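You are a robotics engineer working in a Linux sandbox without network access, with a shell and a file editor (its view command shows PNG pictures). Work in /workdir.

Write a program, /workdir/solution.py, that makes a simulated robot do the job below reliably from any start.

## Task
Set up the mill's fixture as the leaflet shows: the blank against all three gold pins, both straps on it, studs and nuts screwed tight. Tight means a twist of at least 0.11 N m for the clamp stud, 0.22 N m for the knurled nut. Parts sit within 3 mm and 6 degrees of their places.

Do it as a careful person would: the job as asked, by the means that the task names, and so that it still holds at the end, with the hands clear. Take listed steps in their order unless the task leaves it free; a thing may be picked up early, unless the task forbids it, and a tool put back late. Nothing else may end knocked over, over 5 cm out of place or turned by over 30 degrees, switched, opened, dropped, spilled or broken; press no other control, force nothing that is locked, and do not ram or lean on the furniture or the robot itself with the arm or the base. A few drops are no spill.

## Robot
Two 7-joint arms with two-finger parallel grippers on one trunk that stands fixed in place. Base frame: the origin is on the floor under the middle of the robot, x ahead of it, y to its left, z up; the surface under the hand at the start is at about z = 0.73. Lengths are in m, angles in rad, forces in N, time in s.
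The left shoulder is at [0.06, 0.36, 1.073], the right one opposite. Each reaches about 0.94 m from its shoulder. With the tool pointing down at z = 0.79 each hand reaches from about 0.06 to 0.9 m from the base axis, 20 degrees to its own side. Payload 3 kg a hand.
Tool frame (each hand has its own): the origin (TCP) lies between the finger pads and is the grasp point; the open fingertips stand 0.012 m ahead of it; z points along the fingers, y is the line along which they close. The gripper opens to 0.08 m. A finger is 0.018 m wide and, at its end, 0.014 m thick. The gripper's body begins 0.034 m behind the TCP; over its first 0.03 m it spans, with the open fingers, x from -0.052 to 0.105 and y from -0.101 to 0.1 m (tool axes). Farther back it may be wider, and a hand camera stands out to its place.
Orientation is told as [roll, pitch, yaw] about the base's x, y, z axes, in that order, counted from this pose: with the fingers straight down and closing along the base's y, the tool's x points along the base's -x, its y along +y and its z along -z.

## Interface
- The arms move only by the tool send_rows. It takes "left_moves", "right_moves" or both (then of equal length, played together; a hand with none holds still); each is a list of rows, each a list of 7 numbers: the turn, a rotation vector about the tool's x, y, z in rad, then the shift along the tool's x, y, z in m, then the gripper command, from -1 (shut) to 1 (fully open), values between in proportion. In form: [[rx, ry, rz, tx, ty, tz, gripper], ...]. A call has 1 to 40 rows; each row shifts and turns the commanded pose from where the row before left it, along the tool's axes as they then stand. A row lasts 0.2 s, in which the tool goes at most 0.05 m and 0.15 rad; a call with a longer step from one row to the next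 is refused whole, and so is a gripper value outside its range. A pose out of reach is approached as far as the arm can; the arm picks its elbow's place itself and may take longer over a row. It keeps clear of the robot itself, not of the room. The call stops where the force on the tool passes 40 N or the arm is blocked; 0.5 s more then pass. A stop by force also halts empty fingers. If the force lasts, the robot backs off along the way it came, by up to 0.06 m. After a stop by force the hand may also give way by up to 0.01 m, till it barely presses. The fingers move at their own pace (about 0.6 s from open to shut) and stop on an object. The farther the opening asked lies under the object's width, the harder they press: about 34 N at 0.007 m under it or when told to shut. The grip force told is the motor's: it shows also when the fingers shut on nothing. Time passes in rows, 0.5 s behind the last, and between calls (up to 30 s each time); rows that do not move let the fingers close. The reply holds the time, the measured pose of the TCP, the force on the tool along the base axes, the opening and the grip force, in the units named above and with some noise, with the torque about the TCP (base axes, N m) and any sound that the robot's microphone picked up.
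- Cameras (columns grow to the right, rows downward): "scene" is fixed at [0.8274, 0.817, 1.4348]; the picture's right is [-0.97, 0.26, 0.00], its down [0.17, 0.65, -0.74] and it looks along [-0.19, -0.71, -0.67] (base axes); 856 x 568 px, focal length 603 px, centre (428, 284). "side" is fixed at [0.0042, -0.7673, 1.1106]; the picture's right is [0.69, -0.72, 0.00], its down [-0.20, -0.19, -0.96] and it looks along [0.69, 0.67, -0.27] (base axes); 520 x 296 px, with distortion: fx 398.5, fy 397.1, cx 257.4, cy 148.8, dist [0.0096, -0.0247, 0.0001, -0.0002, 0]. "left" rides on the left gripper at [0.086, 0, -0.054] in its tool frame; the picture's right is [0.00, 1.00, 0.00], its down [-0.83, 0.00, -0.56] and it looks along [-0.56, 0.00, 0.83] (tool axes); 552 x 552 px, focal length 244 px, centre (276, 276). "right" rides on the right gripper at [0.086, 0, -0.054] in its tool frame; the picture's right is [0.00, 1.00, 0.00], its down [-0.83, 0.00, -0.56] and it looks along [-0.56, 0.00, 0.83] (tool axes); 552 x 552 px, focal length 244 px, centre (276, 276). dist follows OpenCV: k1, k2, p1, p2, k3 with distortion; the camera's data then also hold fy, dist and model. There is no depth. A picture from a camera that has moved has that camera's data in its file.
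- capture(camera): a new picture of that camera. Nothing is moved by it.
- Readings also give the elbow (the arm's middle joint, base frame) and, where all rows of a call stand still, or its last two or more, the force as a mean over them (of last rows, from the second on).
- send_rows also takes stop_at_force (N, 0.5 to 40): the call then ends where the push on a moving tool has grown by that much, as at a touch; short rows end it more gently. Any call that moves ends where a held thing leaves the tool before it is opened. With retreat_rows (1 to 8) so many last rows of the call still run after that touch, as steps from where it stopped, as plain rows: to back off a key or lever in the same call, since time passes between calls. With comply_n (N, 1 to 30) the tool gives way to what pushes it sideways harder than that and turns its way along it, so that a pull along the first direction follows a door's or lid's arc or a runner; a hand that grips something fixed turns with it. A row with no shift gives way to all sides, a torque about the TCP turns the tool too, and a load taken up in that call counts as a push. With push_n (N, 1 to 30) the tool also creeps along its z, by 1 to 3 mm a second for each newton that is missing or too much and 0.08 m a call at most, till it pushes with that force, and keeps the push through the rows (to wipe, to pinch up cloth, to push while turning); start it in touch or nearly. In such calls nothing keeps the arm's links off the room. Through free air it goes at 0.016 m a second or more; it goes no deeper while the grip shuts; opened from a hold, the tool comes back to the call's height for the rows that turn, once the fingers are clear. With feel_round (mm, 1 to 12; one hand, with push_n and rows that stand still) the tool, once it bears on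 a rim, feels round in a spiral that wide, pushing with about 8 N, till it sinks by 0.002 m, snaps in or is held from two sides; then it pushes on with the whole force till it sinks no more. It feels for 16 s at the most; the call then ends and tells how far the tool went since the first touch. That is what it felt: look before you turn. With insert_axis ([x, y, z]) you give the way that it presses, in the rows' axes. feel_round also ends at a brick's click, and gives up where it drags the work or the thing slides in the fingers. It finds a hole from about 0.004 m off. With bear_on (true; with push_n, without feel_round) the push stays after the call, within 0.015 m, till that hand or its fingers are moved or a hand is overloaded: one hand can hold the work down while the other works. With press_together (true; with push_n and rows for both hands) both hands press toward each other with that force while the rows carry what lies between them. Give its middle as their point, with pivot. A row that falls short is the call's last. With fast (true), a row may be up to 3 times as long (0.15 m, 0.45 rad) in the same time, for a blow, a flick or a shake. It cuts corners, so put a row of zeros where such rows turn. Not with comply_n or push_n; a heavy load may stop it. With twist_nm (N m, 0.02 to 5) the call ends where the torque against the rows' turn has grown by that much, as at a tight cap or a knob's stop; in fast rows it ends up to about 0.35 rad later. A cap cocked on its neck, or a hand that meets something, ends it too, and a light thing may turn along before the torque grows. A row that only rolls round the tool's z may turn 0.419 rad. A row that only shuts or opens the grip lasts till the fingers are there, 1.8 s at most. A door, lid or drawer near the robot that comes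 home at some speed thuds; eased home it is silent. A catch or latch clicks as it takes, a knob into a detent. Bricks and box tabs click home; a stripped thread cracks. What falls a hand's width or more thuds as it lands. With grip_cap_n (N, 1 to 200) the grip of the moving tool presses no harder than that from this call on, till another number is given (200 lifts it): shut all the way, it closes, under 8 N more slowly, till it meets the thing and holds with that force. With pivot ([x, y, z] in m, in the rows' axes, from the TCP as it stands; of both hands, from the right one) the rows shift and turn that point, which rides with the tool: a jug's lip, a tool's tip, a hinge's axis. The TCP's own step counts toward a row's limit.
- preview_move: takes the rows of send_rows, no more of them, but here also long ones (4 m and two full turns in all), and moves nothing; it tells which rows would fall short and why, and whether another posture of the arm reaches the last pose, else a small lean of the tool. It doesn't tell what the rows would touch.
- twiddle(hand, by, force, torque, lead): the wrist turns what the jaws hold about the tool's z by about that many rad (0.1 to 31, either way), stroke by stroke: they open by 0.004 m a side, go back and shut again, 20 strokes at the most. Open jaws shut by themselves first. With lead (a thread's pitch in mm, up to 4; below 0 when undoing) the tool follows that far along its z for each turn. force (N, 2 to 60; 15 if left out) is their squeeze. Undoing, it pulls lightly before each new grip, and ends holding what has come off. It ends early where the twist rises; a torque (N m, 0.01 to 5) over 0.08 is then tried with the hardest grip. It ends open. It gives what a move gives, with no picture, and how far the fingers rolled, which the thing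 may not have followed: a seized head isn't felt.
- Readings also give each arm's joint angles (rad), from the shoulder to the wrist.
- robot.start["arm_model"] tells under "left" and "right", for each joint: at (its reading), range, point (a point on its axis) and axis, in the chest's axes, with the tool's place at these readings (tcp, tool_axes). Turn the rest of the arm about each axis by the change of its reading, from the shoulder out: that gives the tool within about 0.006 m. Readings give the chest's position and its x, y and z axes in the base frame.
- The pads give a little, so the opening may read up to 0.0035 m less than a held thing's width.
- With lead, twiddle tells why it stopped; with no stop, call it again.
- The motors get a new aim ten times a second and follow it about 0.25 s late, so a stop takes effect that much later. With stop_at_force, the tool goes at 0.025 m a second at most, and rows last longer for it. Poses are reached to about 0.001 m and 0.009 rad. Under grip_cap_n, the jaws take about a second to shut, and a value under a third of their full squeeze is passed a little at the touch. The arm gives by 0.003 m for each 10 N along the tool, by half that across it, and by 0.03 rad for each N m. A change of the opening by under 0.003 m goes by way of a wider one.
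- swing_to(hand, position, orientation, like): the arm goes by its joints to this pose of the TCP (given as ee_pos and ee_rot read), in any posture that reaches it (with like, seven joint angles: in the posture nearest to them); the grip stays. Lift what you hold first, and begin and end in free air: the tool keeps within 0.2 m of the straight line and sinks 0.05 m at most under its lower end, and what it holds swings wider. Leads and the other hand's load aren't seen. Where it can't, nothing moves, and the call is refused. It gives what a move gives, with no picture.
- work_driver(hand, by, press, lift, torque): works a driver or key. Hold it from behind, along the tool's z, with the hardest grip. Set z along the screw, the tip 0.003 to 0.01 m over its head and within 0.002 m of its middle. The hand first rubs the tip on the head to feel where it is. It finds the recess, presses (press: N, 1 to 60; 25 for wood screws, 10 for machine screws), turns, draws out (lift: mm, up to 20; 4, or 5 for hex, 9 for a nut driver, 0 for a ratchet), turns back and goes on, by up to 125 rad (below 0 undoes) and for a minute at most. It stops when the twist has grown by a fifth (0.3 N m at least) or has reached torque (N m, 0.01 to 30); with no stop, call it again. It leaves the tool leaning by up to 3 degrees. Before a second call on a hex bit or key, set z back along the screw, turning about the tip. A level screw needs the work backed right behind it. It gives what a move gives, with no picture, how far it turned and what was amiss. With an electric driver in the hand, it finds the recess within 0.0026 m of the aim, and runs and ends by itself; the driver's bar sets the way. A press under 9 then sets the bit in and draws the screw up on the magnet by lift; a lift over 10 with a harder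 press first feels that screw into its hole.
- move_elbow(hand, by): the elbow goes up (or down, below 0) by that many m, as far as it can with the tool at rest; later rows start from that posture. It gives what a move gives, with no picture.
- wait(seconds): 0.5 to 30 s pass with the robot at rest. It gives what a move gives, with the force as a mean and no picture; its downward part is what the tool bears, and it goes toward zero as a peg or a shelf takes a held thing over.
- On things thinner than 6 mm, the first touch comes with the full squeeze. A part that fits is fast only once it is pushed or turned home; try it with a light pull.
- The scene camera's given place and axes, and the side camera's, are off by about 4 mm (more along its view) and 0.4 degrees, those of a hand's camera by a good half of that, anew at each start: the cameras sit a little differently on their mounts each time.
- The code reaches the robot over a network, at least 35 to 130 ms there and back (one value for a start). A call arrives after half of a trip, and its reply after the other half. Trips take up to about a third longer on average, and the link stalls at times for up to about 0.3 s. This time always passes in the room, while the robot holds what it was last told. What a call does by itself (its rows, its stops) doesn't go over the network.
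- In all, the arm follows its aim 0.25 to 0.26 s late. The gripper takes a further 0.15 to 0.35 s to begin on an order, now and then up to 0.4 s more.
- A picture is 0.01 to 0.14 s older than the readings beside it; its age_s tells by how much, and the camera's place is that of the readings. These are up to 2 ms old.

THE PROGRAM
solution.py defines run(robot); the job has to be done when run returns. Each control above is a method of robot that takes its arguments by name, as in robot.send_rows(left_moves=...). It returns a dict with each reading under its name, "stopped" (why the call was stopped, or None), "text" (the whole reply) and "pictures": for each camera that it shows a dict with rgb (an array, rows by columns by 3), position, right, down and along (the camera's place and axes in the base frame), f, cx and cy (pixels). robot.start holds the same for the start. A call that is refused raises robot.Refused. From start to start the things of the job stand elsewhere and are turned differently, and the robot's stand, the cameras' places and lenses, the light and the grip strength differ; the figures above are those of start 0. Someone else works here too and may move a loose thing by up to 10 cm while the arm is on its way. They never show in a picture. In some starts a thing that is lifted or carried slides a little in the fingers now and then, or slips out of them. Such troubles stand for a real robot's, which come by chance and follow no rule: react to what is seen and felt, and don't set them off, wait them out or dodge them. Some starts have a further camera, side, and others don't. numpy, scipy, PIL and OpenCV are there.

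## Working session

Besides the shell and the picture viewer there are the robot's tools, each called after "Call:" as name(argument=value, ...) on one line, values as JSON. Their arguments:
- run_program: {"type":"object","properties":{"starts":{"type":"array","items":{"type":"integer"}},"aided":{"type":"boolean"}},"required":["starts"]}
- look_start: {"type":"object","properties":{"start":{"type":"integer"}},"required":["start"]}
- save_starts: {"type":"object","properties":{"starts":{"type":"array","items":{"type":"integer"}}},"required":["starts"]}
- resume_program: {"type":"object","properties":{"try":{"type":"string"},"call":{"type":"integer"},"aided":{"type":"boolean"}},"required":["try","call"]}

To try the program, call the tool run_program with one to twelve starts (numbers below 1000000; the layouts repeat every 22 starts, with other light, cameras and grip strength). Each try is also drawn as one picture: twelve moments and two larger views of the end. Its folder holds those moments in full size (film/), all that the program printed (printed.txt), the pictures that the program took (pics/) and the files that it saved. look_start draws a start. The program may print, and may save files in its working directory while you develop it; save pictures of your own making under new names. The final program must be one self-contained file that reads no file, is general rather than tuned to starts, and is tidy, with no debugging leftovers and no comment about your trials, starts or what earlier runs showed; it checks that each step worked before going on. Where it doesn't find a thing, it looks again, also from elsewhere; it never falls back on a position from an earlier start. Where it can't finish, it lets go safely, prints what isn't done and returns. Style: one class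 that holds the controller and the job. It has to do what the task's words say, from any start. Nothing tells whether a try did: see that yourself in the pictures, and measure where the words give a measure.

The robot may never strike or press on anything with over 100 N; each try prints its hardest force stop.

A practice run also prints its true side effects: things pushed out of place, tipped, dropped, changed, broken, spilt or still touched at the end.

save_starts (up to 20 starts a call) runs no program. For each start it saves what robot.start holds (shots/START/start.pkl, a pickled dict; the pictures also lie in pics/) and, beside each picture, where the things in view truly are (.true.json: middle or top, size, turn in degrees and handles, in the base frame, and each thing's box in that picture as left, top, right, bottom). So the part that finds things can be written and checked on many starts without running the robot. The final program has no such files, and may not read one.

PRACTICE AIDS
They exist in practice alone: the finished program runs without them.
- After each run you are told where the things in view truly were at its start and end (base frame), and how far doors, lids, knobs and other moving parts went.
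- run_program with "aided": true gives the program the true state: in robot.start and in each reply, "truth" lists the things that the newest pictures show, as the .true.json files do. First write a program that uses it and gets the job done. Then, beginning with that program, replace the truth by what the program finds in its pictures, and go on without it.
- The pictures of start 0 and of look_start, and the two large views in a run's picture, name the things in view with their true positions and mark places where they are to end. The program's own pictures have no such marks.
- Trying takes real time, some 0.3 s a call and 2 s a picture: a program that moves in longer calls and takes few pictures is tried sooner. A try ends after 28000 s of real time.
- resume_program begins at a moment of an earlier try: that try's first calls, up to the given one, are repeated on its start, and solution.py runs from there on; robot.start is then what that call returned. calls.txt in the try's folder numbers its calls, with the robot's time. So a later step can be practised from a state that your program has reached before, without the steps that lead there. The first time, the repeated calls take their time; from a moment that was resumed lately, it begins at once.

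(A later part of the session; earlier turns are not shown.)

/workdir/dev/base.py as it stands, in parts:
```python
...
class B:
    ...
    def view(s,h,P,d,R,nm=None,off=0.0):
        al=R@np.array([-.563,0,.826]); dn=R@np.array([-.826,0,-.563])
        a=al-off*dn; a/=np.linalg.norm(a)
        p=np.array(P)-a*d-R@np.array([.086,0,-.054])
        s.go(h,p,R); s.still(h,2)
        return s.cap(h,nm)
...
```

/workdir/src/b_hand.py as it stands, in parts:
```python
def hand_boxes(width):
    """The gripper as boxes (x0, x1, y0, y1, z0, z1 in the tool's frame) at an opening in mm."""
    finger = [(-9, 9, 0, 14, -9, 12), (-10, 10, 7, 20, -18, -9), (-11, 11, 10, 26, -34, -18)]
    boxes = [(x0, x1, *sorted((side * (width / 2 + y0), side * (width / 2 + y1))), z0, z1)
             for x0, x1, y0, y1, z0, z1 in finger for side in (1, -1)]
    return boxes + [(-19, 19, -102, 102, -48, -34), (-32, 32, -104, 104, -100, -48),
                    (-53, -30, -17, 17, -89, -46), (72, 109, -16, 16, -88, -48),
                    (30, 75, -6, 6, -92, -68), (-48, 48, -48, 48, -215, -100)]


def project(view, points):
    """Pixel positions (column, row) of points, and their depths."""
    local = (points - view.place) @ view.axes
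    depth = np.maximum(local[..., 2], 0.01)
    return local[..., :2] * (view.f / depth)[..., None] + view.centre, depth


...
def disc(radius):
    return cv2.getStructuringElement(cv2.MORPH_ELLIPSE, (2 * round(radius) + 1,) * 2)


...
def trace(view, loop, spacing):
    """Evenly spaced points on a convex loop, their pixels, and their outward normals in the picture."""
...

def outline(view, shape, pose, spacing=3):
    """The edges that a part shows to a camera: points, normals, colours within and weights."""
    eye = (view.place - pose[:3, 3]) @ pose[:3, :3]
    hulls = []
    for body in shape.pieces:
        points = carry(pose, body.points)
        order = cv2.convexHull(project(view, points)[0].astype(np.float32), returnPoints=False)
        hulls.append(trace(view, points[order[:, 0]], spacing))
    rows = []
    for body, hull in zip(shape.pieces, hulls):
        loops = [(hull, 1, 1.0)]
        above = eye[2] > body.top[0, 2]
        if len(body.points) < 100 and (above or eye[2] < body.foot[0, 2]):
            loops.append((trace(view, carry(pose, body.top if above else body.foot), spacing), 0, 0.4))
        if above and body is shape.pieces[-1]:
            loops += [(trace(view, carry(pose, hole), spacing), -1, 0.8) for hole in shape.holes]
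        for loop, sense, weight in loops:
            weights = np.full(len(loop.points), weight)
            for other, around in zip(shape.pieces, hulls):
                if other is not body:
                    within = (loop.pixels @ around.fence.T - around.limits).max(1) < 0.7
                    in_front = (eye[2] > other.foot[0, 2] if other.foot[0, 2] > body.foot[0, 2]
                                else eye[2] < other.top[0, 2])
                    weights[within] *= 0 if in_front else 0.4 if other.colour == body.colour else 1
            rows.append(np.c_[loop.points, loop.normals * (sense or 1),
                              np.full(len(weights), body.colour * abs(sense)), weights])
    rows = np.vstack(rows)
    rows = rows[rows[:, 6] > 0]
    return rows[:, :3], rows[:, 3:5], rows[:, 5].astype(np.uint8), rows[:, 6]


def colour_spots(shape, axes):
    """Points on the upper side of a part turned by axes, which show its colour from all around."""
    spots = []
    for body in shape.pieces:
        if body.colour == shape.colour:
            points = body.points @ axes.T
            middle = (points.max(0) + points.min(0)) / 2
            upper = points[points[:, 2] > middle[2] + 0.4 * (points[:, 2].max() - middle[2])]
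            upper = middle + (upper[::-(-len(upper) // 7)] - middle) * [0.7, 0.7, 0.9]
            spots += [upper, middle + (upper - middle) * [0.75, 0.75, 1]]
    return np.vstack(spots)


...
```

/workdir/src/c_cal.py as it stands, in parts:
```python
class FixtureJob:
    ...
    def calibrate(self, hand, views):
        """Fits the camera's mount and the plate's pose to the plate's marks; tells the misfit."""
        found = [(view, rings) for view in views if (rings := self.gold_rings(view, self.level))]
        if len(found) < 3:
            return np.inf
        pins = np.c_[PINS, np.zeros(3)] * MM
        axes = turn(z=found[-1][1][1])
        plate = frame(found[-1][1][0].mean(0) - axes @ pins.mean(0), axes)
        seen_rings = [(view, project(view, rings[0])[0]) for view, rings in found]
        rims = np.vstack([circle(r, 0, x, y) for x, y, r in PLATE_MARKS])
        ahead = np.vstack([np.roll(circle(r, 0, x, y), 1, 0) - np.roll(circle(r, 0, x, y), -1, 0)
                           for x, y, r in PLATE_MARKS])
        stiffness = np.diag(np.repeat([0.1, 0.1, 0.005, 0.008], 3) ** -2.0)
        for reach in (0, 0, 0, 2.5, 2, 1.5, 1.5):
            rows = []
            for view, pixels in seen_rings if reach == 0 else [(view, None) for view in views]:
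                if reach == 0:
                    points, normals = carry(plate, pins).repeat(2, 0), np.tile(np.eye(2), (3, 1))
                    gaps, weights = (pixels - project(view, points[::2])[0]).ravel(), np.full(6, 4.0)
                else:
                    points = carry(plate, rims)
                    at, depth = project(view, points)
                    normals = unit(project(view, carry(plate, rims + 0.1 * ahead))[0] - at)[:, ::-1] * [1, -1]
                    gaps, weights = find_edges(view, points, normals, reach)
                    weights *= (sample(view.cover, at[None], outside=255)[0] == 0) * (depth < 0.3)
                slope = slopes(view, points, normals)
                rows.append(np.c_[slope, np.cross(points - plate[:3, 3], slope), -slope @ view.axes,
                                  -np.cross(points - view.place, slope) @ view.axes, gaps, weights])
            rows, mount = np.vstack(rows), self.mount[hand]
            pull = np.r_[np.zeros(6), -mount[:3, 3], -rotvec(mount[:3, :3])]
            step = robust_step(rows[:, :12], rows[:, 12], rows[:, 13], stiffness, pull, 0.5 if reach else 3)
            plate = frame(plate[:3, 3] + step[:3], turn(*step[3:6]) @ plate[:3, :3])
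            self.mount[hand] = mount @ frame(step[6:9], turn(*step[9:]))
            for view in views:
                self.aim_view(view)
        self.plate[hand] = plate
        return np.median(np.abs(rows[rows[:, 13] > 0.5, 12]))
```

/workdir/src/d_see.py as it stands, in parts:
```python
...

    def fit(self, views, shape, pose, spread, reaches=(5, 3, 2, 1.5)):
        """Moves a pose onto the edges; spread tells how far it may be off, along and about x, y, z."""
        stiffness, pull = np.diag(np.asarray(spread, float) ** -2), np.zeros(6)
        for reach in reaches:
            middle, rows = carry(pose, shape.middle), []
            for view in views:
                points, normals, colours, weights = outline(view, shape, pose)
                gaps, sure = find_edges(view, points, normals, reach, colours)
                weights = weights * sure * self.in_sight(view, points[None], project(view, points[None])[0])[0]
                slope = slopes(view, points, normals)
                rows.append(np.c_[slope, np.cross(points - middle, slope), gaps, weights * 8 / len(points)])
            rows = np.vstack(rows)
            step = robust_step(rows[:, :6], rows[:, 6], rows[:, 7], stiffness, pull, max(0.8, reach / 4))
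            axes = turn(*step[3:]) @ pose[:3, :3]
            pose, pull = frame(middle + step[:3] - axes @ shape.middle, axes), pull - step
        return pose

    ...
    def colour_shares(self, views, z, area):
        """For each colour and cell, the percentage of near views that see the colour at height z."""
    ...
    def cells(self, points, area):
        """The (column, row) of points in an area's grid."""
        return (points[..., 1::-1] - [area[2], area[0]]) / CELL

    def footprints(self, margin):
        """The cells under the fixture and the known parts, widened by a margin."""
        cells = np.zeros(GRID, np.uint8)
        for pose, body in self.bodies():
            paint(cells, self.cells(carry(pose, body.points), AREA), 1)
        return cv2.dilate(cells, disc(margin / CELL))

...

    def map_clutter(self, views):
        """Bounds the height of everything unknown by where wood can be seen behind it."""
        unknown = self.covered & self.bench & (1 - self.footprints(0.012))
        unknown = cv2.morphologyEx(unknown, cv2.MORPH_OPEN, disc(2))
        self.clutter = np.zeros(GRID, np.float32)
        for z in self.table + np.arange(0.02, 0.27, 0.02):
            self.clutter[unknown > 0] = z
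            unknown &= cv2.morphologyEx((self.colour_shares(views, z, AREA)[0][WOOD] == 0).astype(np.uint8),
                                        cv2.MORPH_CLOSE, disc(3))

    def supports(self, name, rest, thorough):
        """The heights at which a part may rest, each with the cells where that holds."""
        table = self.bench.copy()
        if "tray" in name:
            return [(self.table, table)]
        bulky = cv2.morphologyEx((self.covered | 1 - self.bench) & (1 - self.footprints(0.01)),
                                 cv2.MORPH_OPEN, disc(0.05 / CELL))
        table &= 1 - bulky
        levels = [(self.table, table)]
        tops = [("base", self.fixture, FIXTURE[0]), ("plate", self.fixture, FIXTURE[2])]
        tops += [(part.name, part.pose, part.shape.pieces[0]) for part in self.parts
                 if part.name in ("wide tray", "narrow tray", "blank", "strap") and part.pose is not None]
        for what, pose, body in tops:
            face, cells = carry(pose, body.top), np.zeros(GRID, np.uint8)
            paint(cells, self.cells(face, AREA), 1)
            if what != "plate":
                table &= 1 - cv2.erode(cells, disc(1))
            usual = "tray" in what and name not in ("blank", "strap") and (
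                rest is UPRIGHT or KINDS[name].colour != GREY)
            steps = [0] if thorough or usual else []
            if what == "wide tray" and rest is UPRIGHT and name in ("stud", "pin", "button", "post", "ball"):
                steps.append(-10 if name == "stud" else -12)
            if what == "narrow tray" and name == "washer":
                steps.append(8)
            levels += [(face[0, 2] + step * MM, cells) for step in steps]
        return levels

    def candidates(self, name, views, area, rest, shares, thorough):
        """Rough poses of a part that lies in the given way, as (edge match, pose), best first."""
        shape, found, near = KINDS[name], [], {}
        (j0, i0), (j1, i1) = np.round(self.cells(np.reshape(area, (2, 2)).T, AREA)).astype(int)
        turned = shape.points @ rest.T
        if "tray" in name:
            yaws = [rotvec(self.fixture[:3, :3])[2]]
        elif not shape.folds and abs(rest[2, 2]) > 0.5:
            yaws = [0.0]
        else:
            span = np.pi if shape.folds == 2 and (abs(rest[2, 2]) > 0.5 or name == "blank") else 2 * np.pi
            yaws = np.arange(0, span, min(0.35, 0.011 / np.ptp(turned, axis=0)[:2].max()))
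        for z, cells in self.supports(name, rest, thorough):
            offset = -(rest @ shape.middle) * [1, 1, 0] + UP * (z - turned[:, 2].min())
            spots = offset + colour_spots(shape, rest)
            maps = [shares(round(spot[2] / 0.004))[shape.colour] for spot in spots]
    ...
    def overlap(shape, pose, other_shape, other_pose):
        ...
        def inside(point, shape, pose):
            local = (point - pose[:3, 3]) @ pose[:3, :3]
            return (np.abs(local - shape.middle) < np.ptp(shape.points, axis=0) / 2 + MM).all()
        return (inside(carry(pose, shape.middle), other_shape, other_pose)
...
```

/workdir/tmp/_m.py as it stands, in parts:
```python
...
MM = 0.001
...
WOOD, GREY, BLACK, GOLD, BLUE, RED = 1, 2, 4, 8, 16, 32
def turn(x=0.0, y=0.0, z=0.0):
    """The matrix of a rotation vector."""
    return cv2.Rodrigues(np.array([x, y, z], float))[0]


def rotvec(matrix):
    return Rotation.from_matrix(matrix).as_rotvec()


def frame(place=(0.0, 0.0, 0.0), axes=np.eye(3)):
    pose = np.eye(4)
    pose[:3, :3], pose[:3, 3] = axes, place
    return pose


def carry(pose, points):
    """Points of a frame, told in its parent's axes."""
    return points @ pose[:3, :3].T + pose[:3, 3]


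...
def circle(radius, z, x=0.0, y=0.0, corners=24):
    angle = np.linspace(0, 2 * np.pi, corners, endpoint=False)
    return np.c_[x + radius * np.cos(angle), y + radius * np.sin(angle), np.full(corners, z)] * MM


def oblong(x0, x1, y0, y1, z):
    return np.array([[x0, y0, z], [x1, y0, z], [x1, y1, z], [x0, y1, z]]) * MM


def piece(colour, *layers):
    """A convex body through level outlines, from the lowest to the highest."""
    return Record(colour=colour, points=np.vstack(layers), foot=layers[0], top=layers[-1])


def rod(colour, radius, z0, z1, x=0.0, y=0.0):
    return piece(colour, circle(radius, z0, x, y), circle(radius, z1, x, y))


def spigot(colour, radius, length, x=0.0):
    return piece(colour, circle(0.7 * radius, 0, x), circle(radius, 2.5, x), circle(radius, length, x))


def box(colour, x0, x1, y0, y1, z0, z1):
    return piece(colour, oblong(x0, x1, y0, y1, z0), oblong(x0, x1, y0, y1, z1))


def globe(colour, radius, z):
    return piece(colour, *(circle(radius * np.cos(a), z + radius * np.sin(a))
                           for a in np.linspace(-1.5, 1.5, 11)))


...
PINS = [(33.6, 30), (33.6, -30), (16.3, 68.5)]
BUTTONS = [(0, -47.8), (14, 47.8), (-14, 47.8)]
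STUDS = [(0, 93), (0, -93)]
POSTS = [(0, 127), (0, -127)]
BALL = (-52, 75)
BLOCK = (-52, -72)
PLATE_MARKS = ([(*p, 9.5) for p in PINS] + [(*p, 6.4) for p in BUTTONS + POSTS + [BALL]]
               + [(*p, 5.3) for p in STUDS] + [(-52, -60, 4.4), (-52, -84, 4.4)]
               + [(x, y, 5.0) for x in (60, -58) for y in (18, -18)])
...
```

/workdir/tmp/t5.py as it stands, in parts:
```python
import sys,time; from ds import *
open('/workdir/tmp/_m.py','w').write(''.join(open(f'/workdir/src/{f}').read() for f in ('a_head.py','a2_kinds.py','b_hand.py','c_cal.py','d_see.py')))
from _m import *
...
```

View /workdir/tmp/a.png

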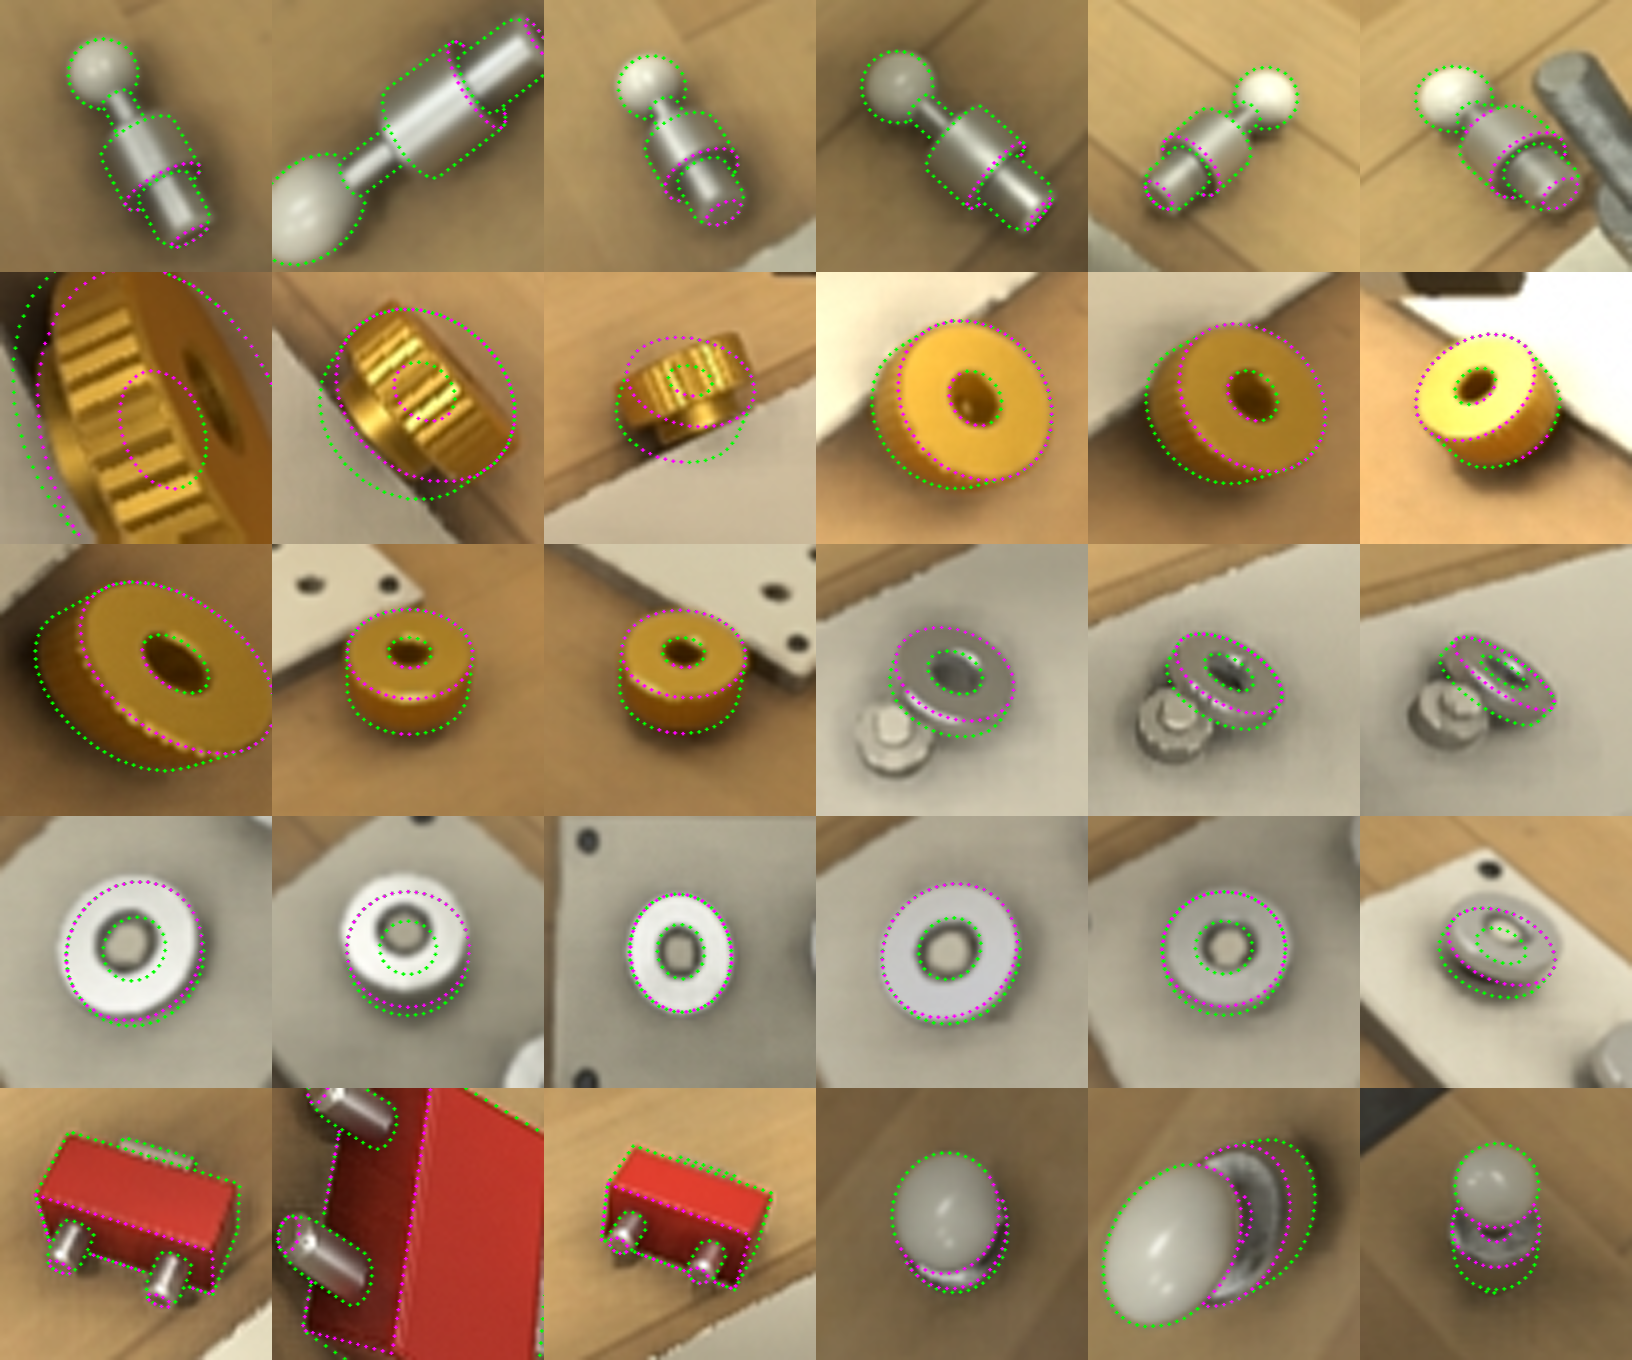

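View /workdir/tmp/b.png

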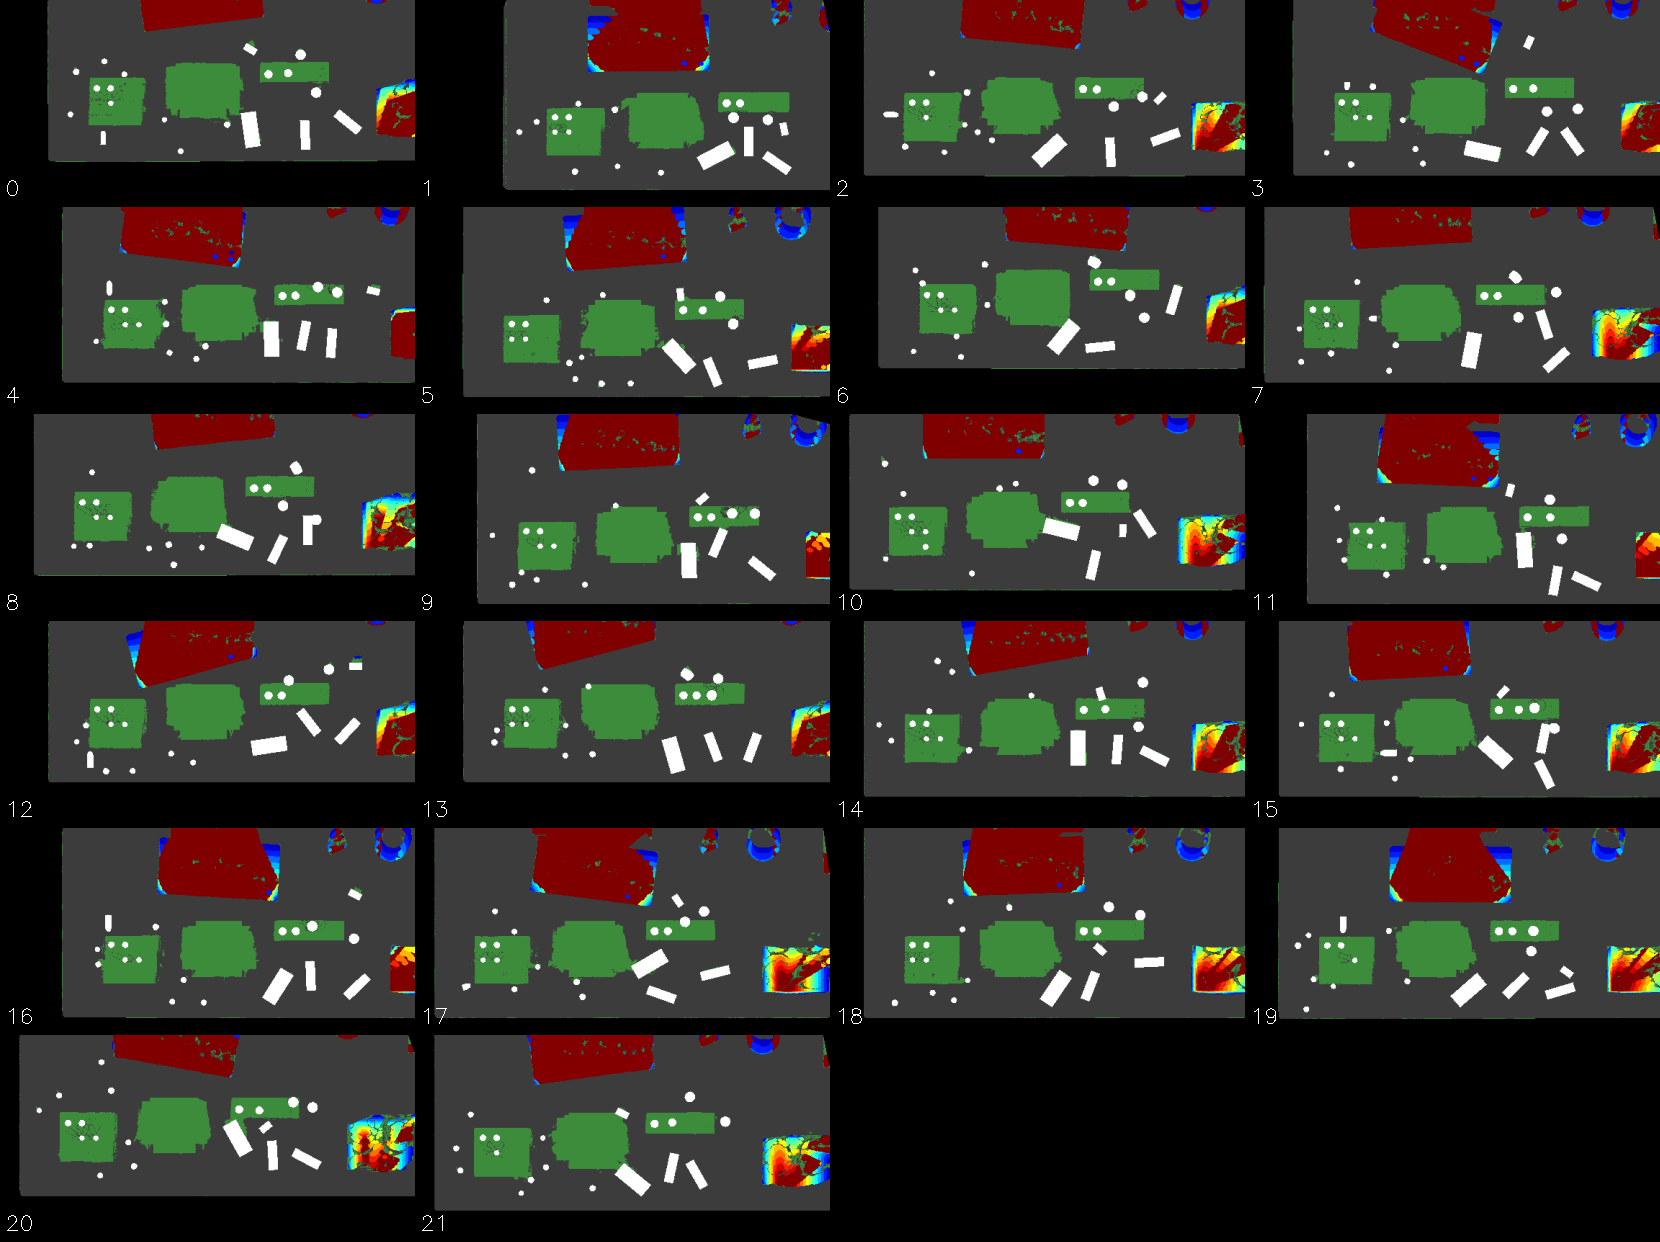

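```bash
cd /workdir/src; cat > /workdir/tmp/ed.py <<'E'
def sub(f,a,b,n=1):
    f=f if f.startswith('/') else '/workdir/src/'+f
    t=open(f).read(); assert t.count(a)==n,(f,a[:60],t.count(a)); open(f,'w').write(t.replace(a,b))
def between(f,a,b,new):
    f=f if f.startswith('/') else '/workdir/src/'+f
    t=open(f).read(); assert t.count(a)==1,(f,a,t.count(a)); i=t.index(a); j=t.index(b,i+1) if b else len(t); open(f,'w').write(t[:i]+new+t[j:])
E
cat > a2_kinds.py <<'E'
FIXTURE = [box(GREY, -96, 96, -96, 96, -60, -39), box(GREY, -108, -96, -26, -10, -60, -42),
           box(GREY, -75, 75, -150, 150, -24, 0)]
PLATE = Record(pieces=[], holes=[circle(r, 0, x, y) for x, y, r in PLATE_MARKS], middle=np.zeros(3))

UPRIGHT, INVERTED, LYING = turn(), turn(x=np.pi), turn(y=np.pi / 2)
SIDEWAYS = [turn(x=np.pi / 2), turn(x=-np.pi / 2)]
PEG_RESTS = [UPRIGHT, LYING, INVERTED]
SLOT = np.vstack([circle(6, 14, 7)[np.r_[18:24, 0:7]], circle(6, 14, -7)[6:19]])


def kind(colour, pieces, rests, count, faces=(), folds=0, holes=()):
    """A sort of part, with its origin under its middle.

    rests: the ways it can lie; folds: its symmetry about z (0 for a round part);
    faces: where it can be gripped, as (quarter turns from y, width, half length, lowest z, highest z).
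    """
    points = np.vstack([body.points for body in pieces])
    return Record(colour=colour, pieces=pieces, rests=rests, count=count, faces=faces, folds=folds,
                  holes=holes, points=points, middle=(points.max(0) + points.min(0)) / 2)


KINDS = {
    "wide tray": kind(GREY, [box(GREY, -82, 82, -102, 102, 0, 20)], [UPRIGHT], 1, folds=2),
    "narrow tray": kind(GREY, [box(GREY, -34.5, 34.5, -122.5, 122.5, 0, 12),
                               *(rod(0, radius, z, z + 7, 1.5, y) for y in (93.5, 47.5)
                                 for radius, z in ((8, 12), (4, 19)))], [UPRIGHT], 1, folds=2),
    "blank": kind(GREY, [box(GREY, -60, 60, -25, 25, 0, 28)], [UPRIGHT, SIDEWAYS[0]], 1,
                  [(0, 50, 60, 0, 28)], folds=2),
    "strap": kind(BLACK, [piece(BLACK, oblong(-50, 50, -15, 15, 0), oblong(-50, 50, -15, 15, 6.5),
                                oblong(-28, 50, -15, 15, 14))], [UPRIGHT, INVERTED, *SIDEWAYS], 2,
                  [(0, 30, 45, 0, 14)], folds=1, holes=[SLOT]),
    "block": kind(RED, [spigot(0, 4, 10, -12), spigot(0, 4, 10, 12), box(RED, -21, 21, -11, 11, 10, 28),
                        box(GREY, -9, 9, -9, 9, 28, 32)], [UPRIGHT, SIDEWAYS[0], LYING, INVERTED], 1,
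                  [(0, 22, 21, 10, 28), (1, 42, 11, 10, 28)], folds=2),
    "nut": kind(GOLD, [rod(GOLD, 10, 0, 7), rod(GOLD, 17, 7, 21)], [*PEG_RESTS, turn(y=0.6), turn(y=1.15)], 2,
                [(0, 34, 0, 7, 21)], holes=[circle(5.8, 21)]),
    "post": kind(BLUE, [spigot(BLUE, 6, 12), rod(BLUE, 10, 12, 54)], PEG_RESTS, 2, [(0, 20, 0, 12, 54)]),
    "pin": kind(GOLD, [spigot(GOLD, 6, 12), rod(GOLD, 8, 12, 44)], PEG_RESTS, 3, [(0, 16, 0, 12, 43)]),
    "button": kind(BLACK, [spigot(BLACK, 6, 12), rod(BLACK, 9, 12, 26)], PEG_RESTS, 3, [(0, 18, 0, 12, 26)]),
    "stud": kind(GREY, [spigot(0, 5, 10), rod(GREY, 10, 10, 45),
                        piece(GREY, circle(5, 45), circle(5, 82.5), circle(3.5, 84))], [UPRIGHT, LYING], 2,
                 [(0, 10, 0, 45, 82), (0, 20, 0, 10, 45)]),
    "ball": kind(GREY, [spigot(0, 6, 12), rod(GREY, 9, 12, 24), rod(0, 3.5, 24, 35), globe(GREY, 8, 42)],
                 [UPRIGHT, LYING], 1, [(0, 18, 0, 12, 24)]),
    "washer": kind(GREY, [rod(GREY, 13, 0, 5)], [UPRIGHT], 2, [(0, 26, 0, 0, 5)], holes=[circle(6, 5)]),
}
PEGS = ("button", "pin", "post", "ball", "block")
SCREWS = ("stud", "nut")

# The leaflet's steps: the part, its place on the fixture, its yaw, and how deep it goes in or on.
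QUARTER = np.pi / 2
STEPS = ([("stud", (*p, -10), 0, 10) for p in STUDS] + [("button", (*p, -12), 0, 12) for p in BUTTONS]
         + [("pin", (*p, -12), 0, 12) for p in PINS] + [("post", (*p, -12), 0, 12) for p in POSTS]
         + [("block", (*BLOCK, -10), QUARTER, 10), ("ball", (*BALL, -12), 0, 12),
            ("blank", (-2, -2, 14), QUARTER, 18)]
         + [("strap", (*p, 42), QUARTER * np.sign(p[1]), 32) for p in STUDS]
         + [("washer", (*p, 56), 0, 18) for p in STUDS] + [("nut", (*p, 61), 0, 13) for p in STUDS])

CELL = 2.5 * MM
AREA = (0.32, 1.04, -0.70, 0.74)
GRID = (288, 576)
LIKELY, SURE = 0.28, 0.55
E
cd /workdir/tmp; python - <<'E'
from ed import *
between('b_hand.py','    return boxes + [','\n\n\ndef project','''    return boxes + [(-19, 19, -102, 102, -48, -34), (-25, 25, -104, 104, -66, -48),
                    (-32, 32, -104, 104, -100, -66), (-53, -30, -17, 17, -89, -46),
                    (72, 95, -16, 16, -88, -48), (95, 109, -16, 16, -88, -56), (30, 75, -6, 6, -92, -68),
                    (-60, 60, -60, 60, -150, -108), (-48, 48, -48, 48, -215, -150)]''')
between('b_hand.py','def outline','def colour_spots','''def outline(view, shape, pose, spacing=3):
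    """The edges that a part shows to a camera: points, normals, colours within and weights."""
    eye = (view.place - pose[:3, 3]) @ pose[:3, :3]
    hulls = []
    for body in shape.pieces:
        points = carry(pose, body.points)
        order = cv2.convexHull(project(view, points)[0].astype(np.float32), returnPoints=False)
        hulls.append(trace(view, points[order[:, 0]], spacing))
    loops = [(trace(view, carry(pose, hole), spacing), None, 0, 0.8) for hole in shape.holes
             if eye[2] > hole[0, 2]]
    for body, hull in zip(shape.pieces, hulls):
        loops.append((hull, body, body.colour, 1.0 if body.colour else 0.5))
        above = eye[2] > body.top[0, 2]
        if len(body.points) < 100 and (above or eye[2] < body.foot[0, 2]):
            loops.append((trace(view, carry(pose, body.top if above else body.foot), spacing), body, 0, 0.4))
    rows = []
    for loop, body, colour, weight in loops:
        row = np.empty((len(loop.points), 7))
        row[:, :3], row[:, 3:5], row[:, 5], row[:, 6] = loop.points, loop.normals, colour, weight
        for other, around in zip(shape.pieces, hulls):
            if body is not None and other is not body:
                within = (loop.pixels @ around.fence.T - around.limits).max(1) < 0.7
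                in_front = (eye[2] > other.foot[0, 2] if other.foot[0, 2] > body.foot[0, 2]
                            else eye[2] < other.top[0, 2])
                row[within, 6] *= 0 if in_front else 0.5
        rows.append(row[row[:, 6] > 0])
    rows = np.vstack(rows)
    return rows[:, :3], rows[:, 3:5], rows[:, 5].astype(np.uint8), rows[:, 6]


''')
between('d_see.py','    def fit(self','        for reach in reaches','''    def fit(self, views, shape, pose, spread, reaches=(5, 3, 2, 1.5), axes=UPRIGHT):
        """Moves a pose onto the edges; spread tells how far it may be off, along and about the axes."""
        basis = np.kron(np.eye(2), axes)
        stiffness, pull = basis @ np.diag(np.asarray(spread, float) ** -2) @ basis.T, np.zeros(6)
''')
sub('d_see.py','''            axes = turn(*step[3:]) @ pose[:3, :3]
            pose, pull = frame(middle + step[:3] - axes @ shape.middle, axes), pull - step''','''            turned = turn(*step[3:]) @ pose[:3, :3]
            pose, pull = frame(middle + step[:3] - turned @ shape.middle, turned), pull - step''')
sub('d_see.py','return (np.abs(local - shape.middle) < np.ptp(shape.points, axis=0) / 2 + MM).all()','return (np.abs(local - shape.middle) < np.maximum(np.ptp(shape.points, axis=0) / 2, 0.01)).all()')
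sub('d_see.py','elif not shape.folds and abs(rest[2, 2]) > 0.5:','elif not shape.folds and abs(rest[2, 2]) > 0.99:')
between('d_see.py','    def map_clutter','    def supports','''    def map_clutter(self, views):
        """Bounds the height of each large unknown thing by where wood can be seen behind it."""
        unknown = cv2.morphologyEx(self.covered & self.bench, cv2.MORPH_CLOSE, disc(2))
        unknown = cv2.morphologyEx(unknown & (1 - self.footprints(0.012)), cv2.MORPH_OPEN, disc(2))
        _, things, sizes, _ = cv2.connectedComponentsWithStats(unknown)
        unknown &= sizes[things, 4] * CELL ** 2 > 0.0012
        self.clutter = np.zeros(GRID, np.float32)
        for z in self.table + np.arange(0.02, 0.27, 0.02):
            self.clutter[unknown > 0] = z
            unknown &= cv2.morphologyEx((self.colour_shares(views, z, AREA)[0][WOOD] == 0).astype(np.uint8),
                                        cv2.MORPH_CLOSE, disc(3))
        grey = self.colour_shares(views, self.table, AREA)[0][GREY]
        for thing in np.flatnonzero(sizes[1:, 4] * CELL ** 2 > 0.01) + 1:
            if grey[things == thing].mean() > 60:
                self.map_leaflet(things == thing)

    def map_leaflet(self, cells):
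        """The leaflet is a card that leans back by 30 degrees from its lower edge."""
        columns = np.flatnonzero(cells.any(0))
        edge = np.c_[cells.argmax(0)[columns], columns].astype(np.float32)
        inner = edge[len(edge) // 4:-len(edge) // 4]
        along, start = cv2.fitLine(inner, cv2.DIST_L1, 0, 0.01, 0.01).reshape(2, 2)
        back = along[::-1] * [1, -1] * np.sign(along[1])
        ends = (edge[np.abs((edge - start) @ back) < 4] - start) @ along
        if len(ends) > len(edge) / 2:
            grid = np.indices(GRID).transpose(1, 2, 0) - start
            card = (grid @ back > -1) & (grid @ along > ends.min() - 3) & (grid @ along < ends.max() + 3)
            self.clutter[cells] = 0
            self.clutter[card] = self.table + np.minimum(0.02 + 1.8 * CELL * (grid @ back)[card], 0.28)

''')
between('c_cal.py','        rims = np.vstack','        stiffness =','')
between('c_cal.py','                    points = carry(plate, rims)','                    gaps, weights = find_edges','''                    points, normals, _, _ = outline(view, PLATE, plate, 2)
                    at, depth = project(view, points)
''')
sub('c_cal.py','''        self.plate[hand] = plate
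''','''        self.plate[hand] = frame(plate[:3, 3], turn(z=rotvec(plate[:3, :3])[2]))
''')
E
export OMP_NUM_THREADS=1 OPENBLAS_NUM_THREADS=1; (python t5.py 0 1 2 3 4 5 6 7 8 9 10 > o1.txt 2>&1 &  python t5.py 11 12 13 14 15 16 17 18 19 20 21 > o2.txt 2>&1; wait); cat o1.txt o2.txt
```

```text
0 0.8 11.2 wide [73] narro[82]/0.29 blank[73]/0.31 strap[83,8]/0.37 block[66]/0.33 nut[83,73] post[8,72] pin[81,71,63]/0.41 butto[82,79,74]/0.33 stud[61,57] ball[54] washe[58,56]/0.31
      pin e[-0.  -0.2 -3. ] tilt 0/0 dyaw 0 s0.81
      washer e[ 1.1 -0.1  0.8] tilt 11/0 dyaw 0 s0.58
1 0.6 15.3 wide [77]/0.35 narro[81]/0.38 blank[71]/0.28 strap[8,78]/0.35 block[63] nut[85,76] post[81,8] pin[76,74,74] butto[79,78,71]/0.39 stud[57,57] ball[48] washe[76,66]/0.31
      button e[-0.  -0.3 -2.5] tilt 0/0 dyaw 0 s0.79
2 0.6 20.4 wide [7]/0.34 narro[74]/0.30 blank[7]/0.39 strap[82,79] block[71] nut[82,75] post[81,76] pin[83,74,74]/0.29 butto[81,79,74] stud[59,54]/0.40 ball[43] washe[64,63]/0.30
3 0.6 12.5 wide [73] narro[84]/0.50 blank[7]/0.37 strap[84,84]/0.46 block[64] nut[85,83] post[8,76] pin[85,84,71]/0.33 butto[78,65,6]/0.37 stud[61,61]/0.33 ball[62] washe[71,67]/0.30
4 0.6 15.2 wide [71] narro[72]/0.46 blank[72]/0.33 strap[84,83]/0.29 block[7] nut[76,75]/0.34 post[74,72] pin[84,84,69]/0.33 butto[79,78,67] stud[62,62]/0.30 ball[41] washe[62,62]
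      button e[-0.   0.9 -2.9] tilt 0/0 dyaw 0 s0.67
5 0.6 18.7 wide [71]/0.31 narro[77]/0.32 blank[73] strap[8,77] block[68] nut[79,57]/0.35 post[84,75] pin[77,72,68]/0.31 butto[84,82,82]/0.31 stud[6,6]/0.33 ball[47]/0.47 washe[66,66]
      block e[1.1 0.  0.1] tilt 0/4 dyaw 1 s0.68
6 0.7 12.5 wide [79]/0.46 narro[75]/0.45 blank[81]/0.42 strap[85,83]/0.37 block[67] nut[69,63] post[87,74] pin[81,78,69] butto[8,79,68] stud[58,56] ball[61] washe[5,47]/0.39
7 0.6 19.4 wide [74]/0.36 narro[83]/0.37 blank[73]/0.39 strap[8,79]/0.38 block[59] nut[81,7] post[77,71] pin[83,83,72]/0.35 butto[81,74,62]/0.37 stud[57,53]/0.39 ball[61]/0.34 washe[67,62]
8 0.8 13.0 wide [78] narro[77]/0.50 blank[81]/0.32 strap[84,74]/0.45 block[52] nut[83,74] post[83,66] pin[81,8,66] butto[78,75,66] stud[58,55]/0.41 ball[58] washe[59,54]/0.29
9 0.7 15.7 wide [79]/0.31 narro[75]/0.46 blank[78]/0.29 strap[79,76]/0.34 block[71] nut[79,76] post[84,78] pin[79,75,75]/0.29 butto[84,81,74] stud[6,6] ball[54] washe[68,67]
10 0.8 12.6 wide [79]/0.36 narro[82]/0.36 blank[8]/0.33 strap[81,78]/0.34 block[76] nut[76,73] post[87,83] pin[84,83,72]/0.35 butto[84,82,74] stud[57,55] ball[6] washe[6,58]/0.29
11 0.8 13.4 wide [75]/0.40 narro[84]/0.40 blank[77]/0.30 strap[8,8] block[7] nut[85,77] post[8,78] pin[8,78,77] butto[83,77,74] stud[62,59] ball[62] washe[7,66]
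12 0.7 11.6 wide [77] narro[82]/0.48 blank[7] strap[82,8]/0.37 block[65] nut[73,69] post[8,68]/0.39 pin[84,84,74] butto[8,8,75] stud[6,58] ball[6] washe[57,55]/0.31
13 0.7 14.3 wide [72] narro[8] blank[69]/0.30 strap[82,8]/0.38 block[6] nut[78,7] post[84,81] pin[84,83,69] butto[78,78,78]/0.29 stud[6,54]/0.37 ball[57] washe[57,54]/0.35
      pin e[-0.3 -0.1 -2.6] tilt 0/0 dyaw 0 s0.69
14 0.6 15.3 wide [69]/0.30 narro[8] blank[8]/0.32 strap[84,83] block[66] nut[74,62] post[83,75] pin[84,84,75]/0.34 butto[86,8,72] stud[6,56] ball[53] washe[7,62]/0.31
      block e[ 0.1 -1.2  0.1] tilt 0/4 dyaw 1 s0.66
15 0.6 11.2 wide [73]/0.35 narro[77]/0.48 blank[73] strap[81,72]/0.32 block[65] nut[79,73]/0.29 post[79,71]/0.40 pin[83,83,77]/0.35 butto[79,72,7] stud[6,57] ball[59] washe[7,66]/0.29
16 0.6 11.3 wide [77]/0.34 narro[79]/0.33 blank[7]/0.30 strap[83,81]/0.37 block[7] nut[82,8] post[8,69]/0.37 pin[78,75,71]/0.33 butto[82,78,75]/0.32 stud[6,59]/0.29 ball[57] washe[72,68]
17 0.6 12.7 wide [78]/0.30 narro[81]/0.50 blank[78]/0.37 strap[8,78]/0.36 block[69] nut[78,77]/0.36 post[82,77] pin[71,68,67]/0.35 butto[79,77,71]/0.34 stud[64,59]/0.36 ball[57]/0.49 washe[71,68]/0.29
18 0.6 14.8 wide [75]/0.34 narro[84]/0.41 blank[76] strap[81,8]/0.31 block[69] nut[77,76] post[78,78] pin[76,69,68]/0.30 butto[82,8,79]/0.47 stud[57,56]/0.37 ball[51]/0.38 washe[67,67]/0.28
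19 0.6 14.9 wide [79]/0.28 narro[83]/0.40 blank[75]/0.29 strap[8,75] block[6] nut[84,78] post[79,69]/0.36 pin[81,7,68]/0.29 butto[78,71,68]/0.42 stud[59,58]/0.38 ball[57]/0.43 washe[69,67]
      button e[ 0.1 -0.9 -3.4] tilt 8/0 dyaw 0 s0.71
20 0.6 10.5 wide [83] narro[69]/0.44 blank[77]/0.38 strap[85,81] block[64] nut[76,74] post[86,85] pin[83,83,75]/0.30 butto[78,77,72] stud[63,58] ball[61] washe[66,64]
21 0.6 15.8 wide [73]/0.34 narro[82] blank[81]/0.48 strap[84,82]/0.36 block[72] nut[77,74] post[85,76] pin[85,77,76]/0.31 butto[8,8,79]/0.30 stud[6,57] ball[52]/0.35 washe[68,56]/0.30
      button e[-0.7  0.9 -2.8] tilt 0/0 dyaw 0 s0.80
```

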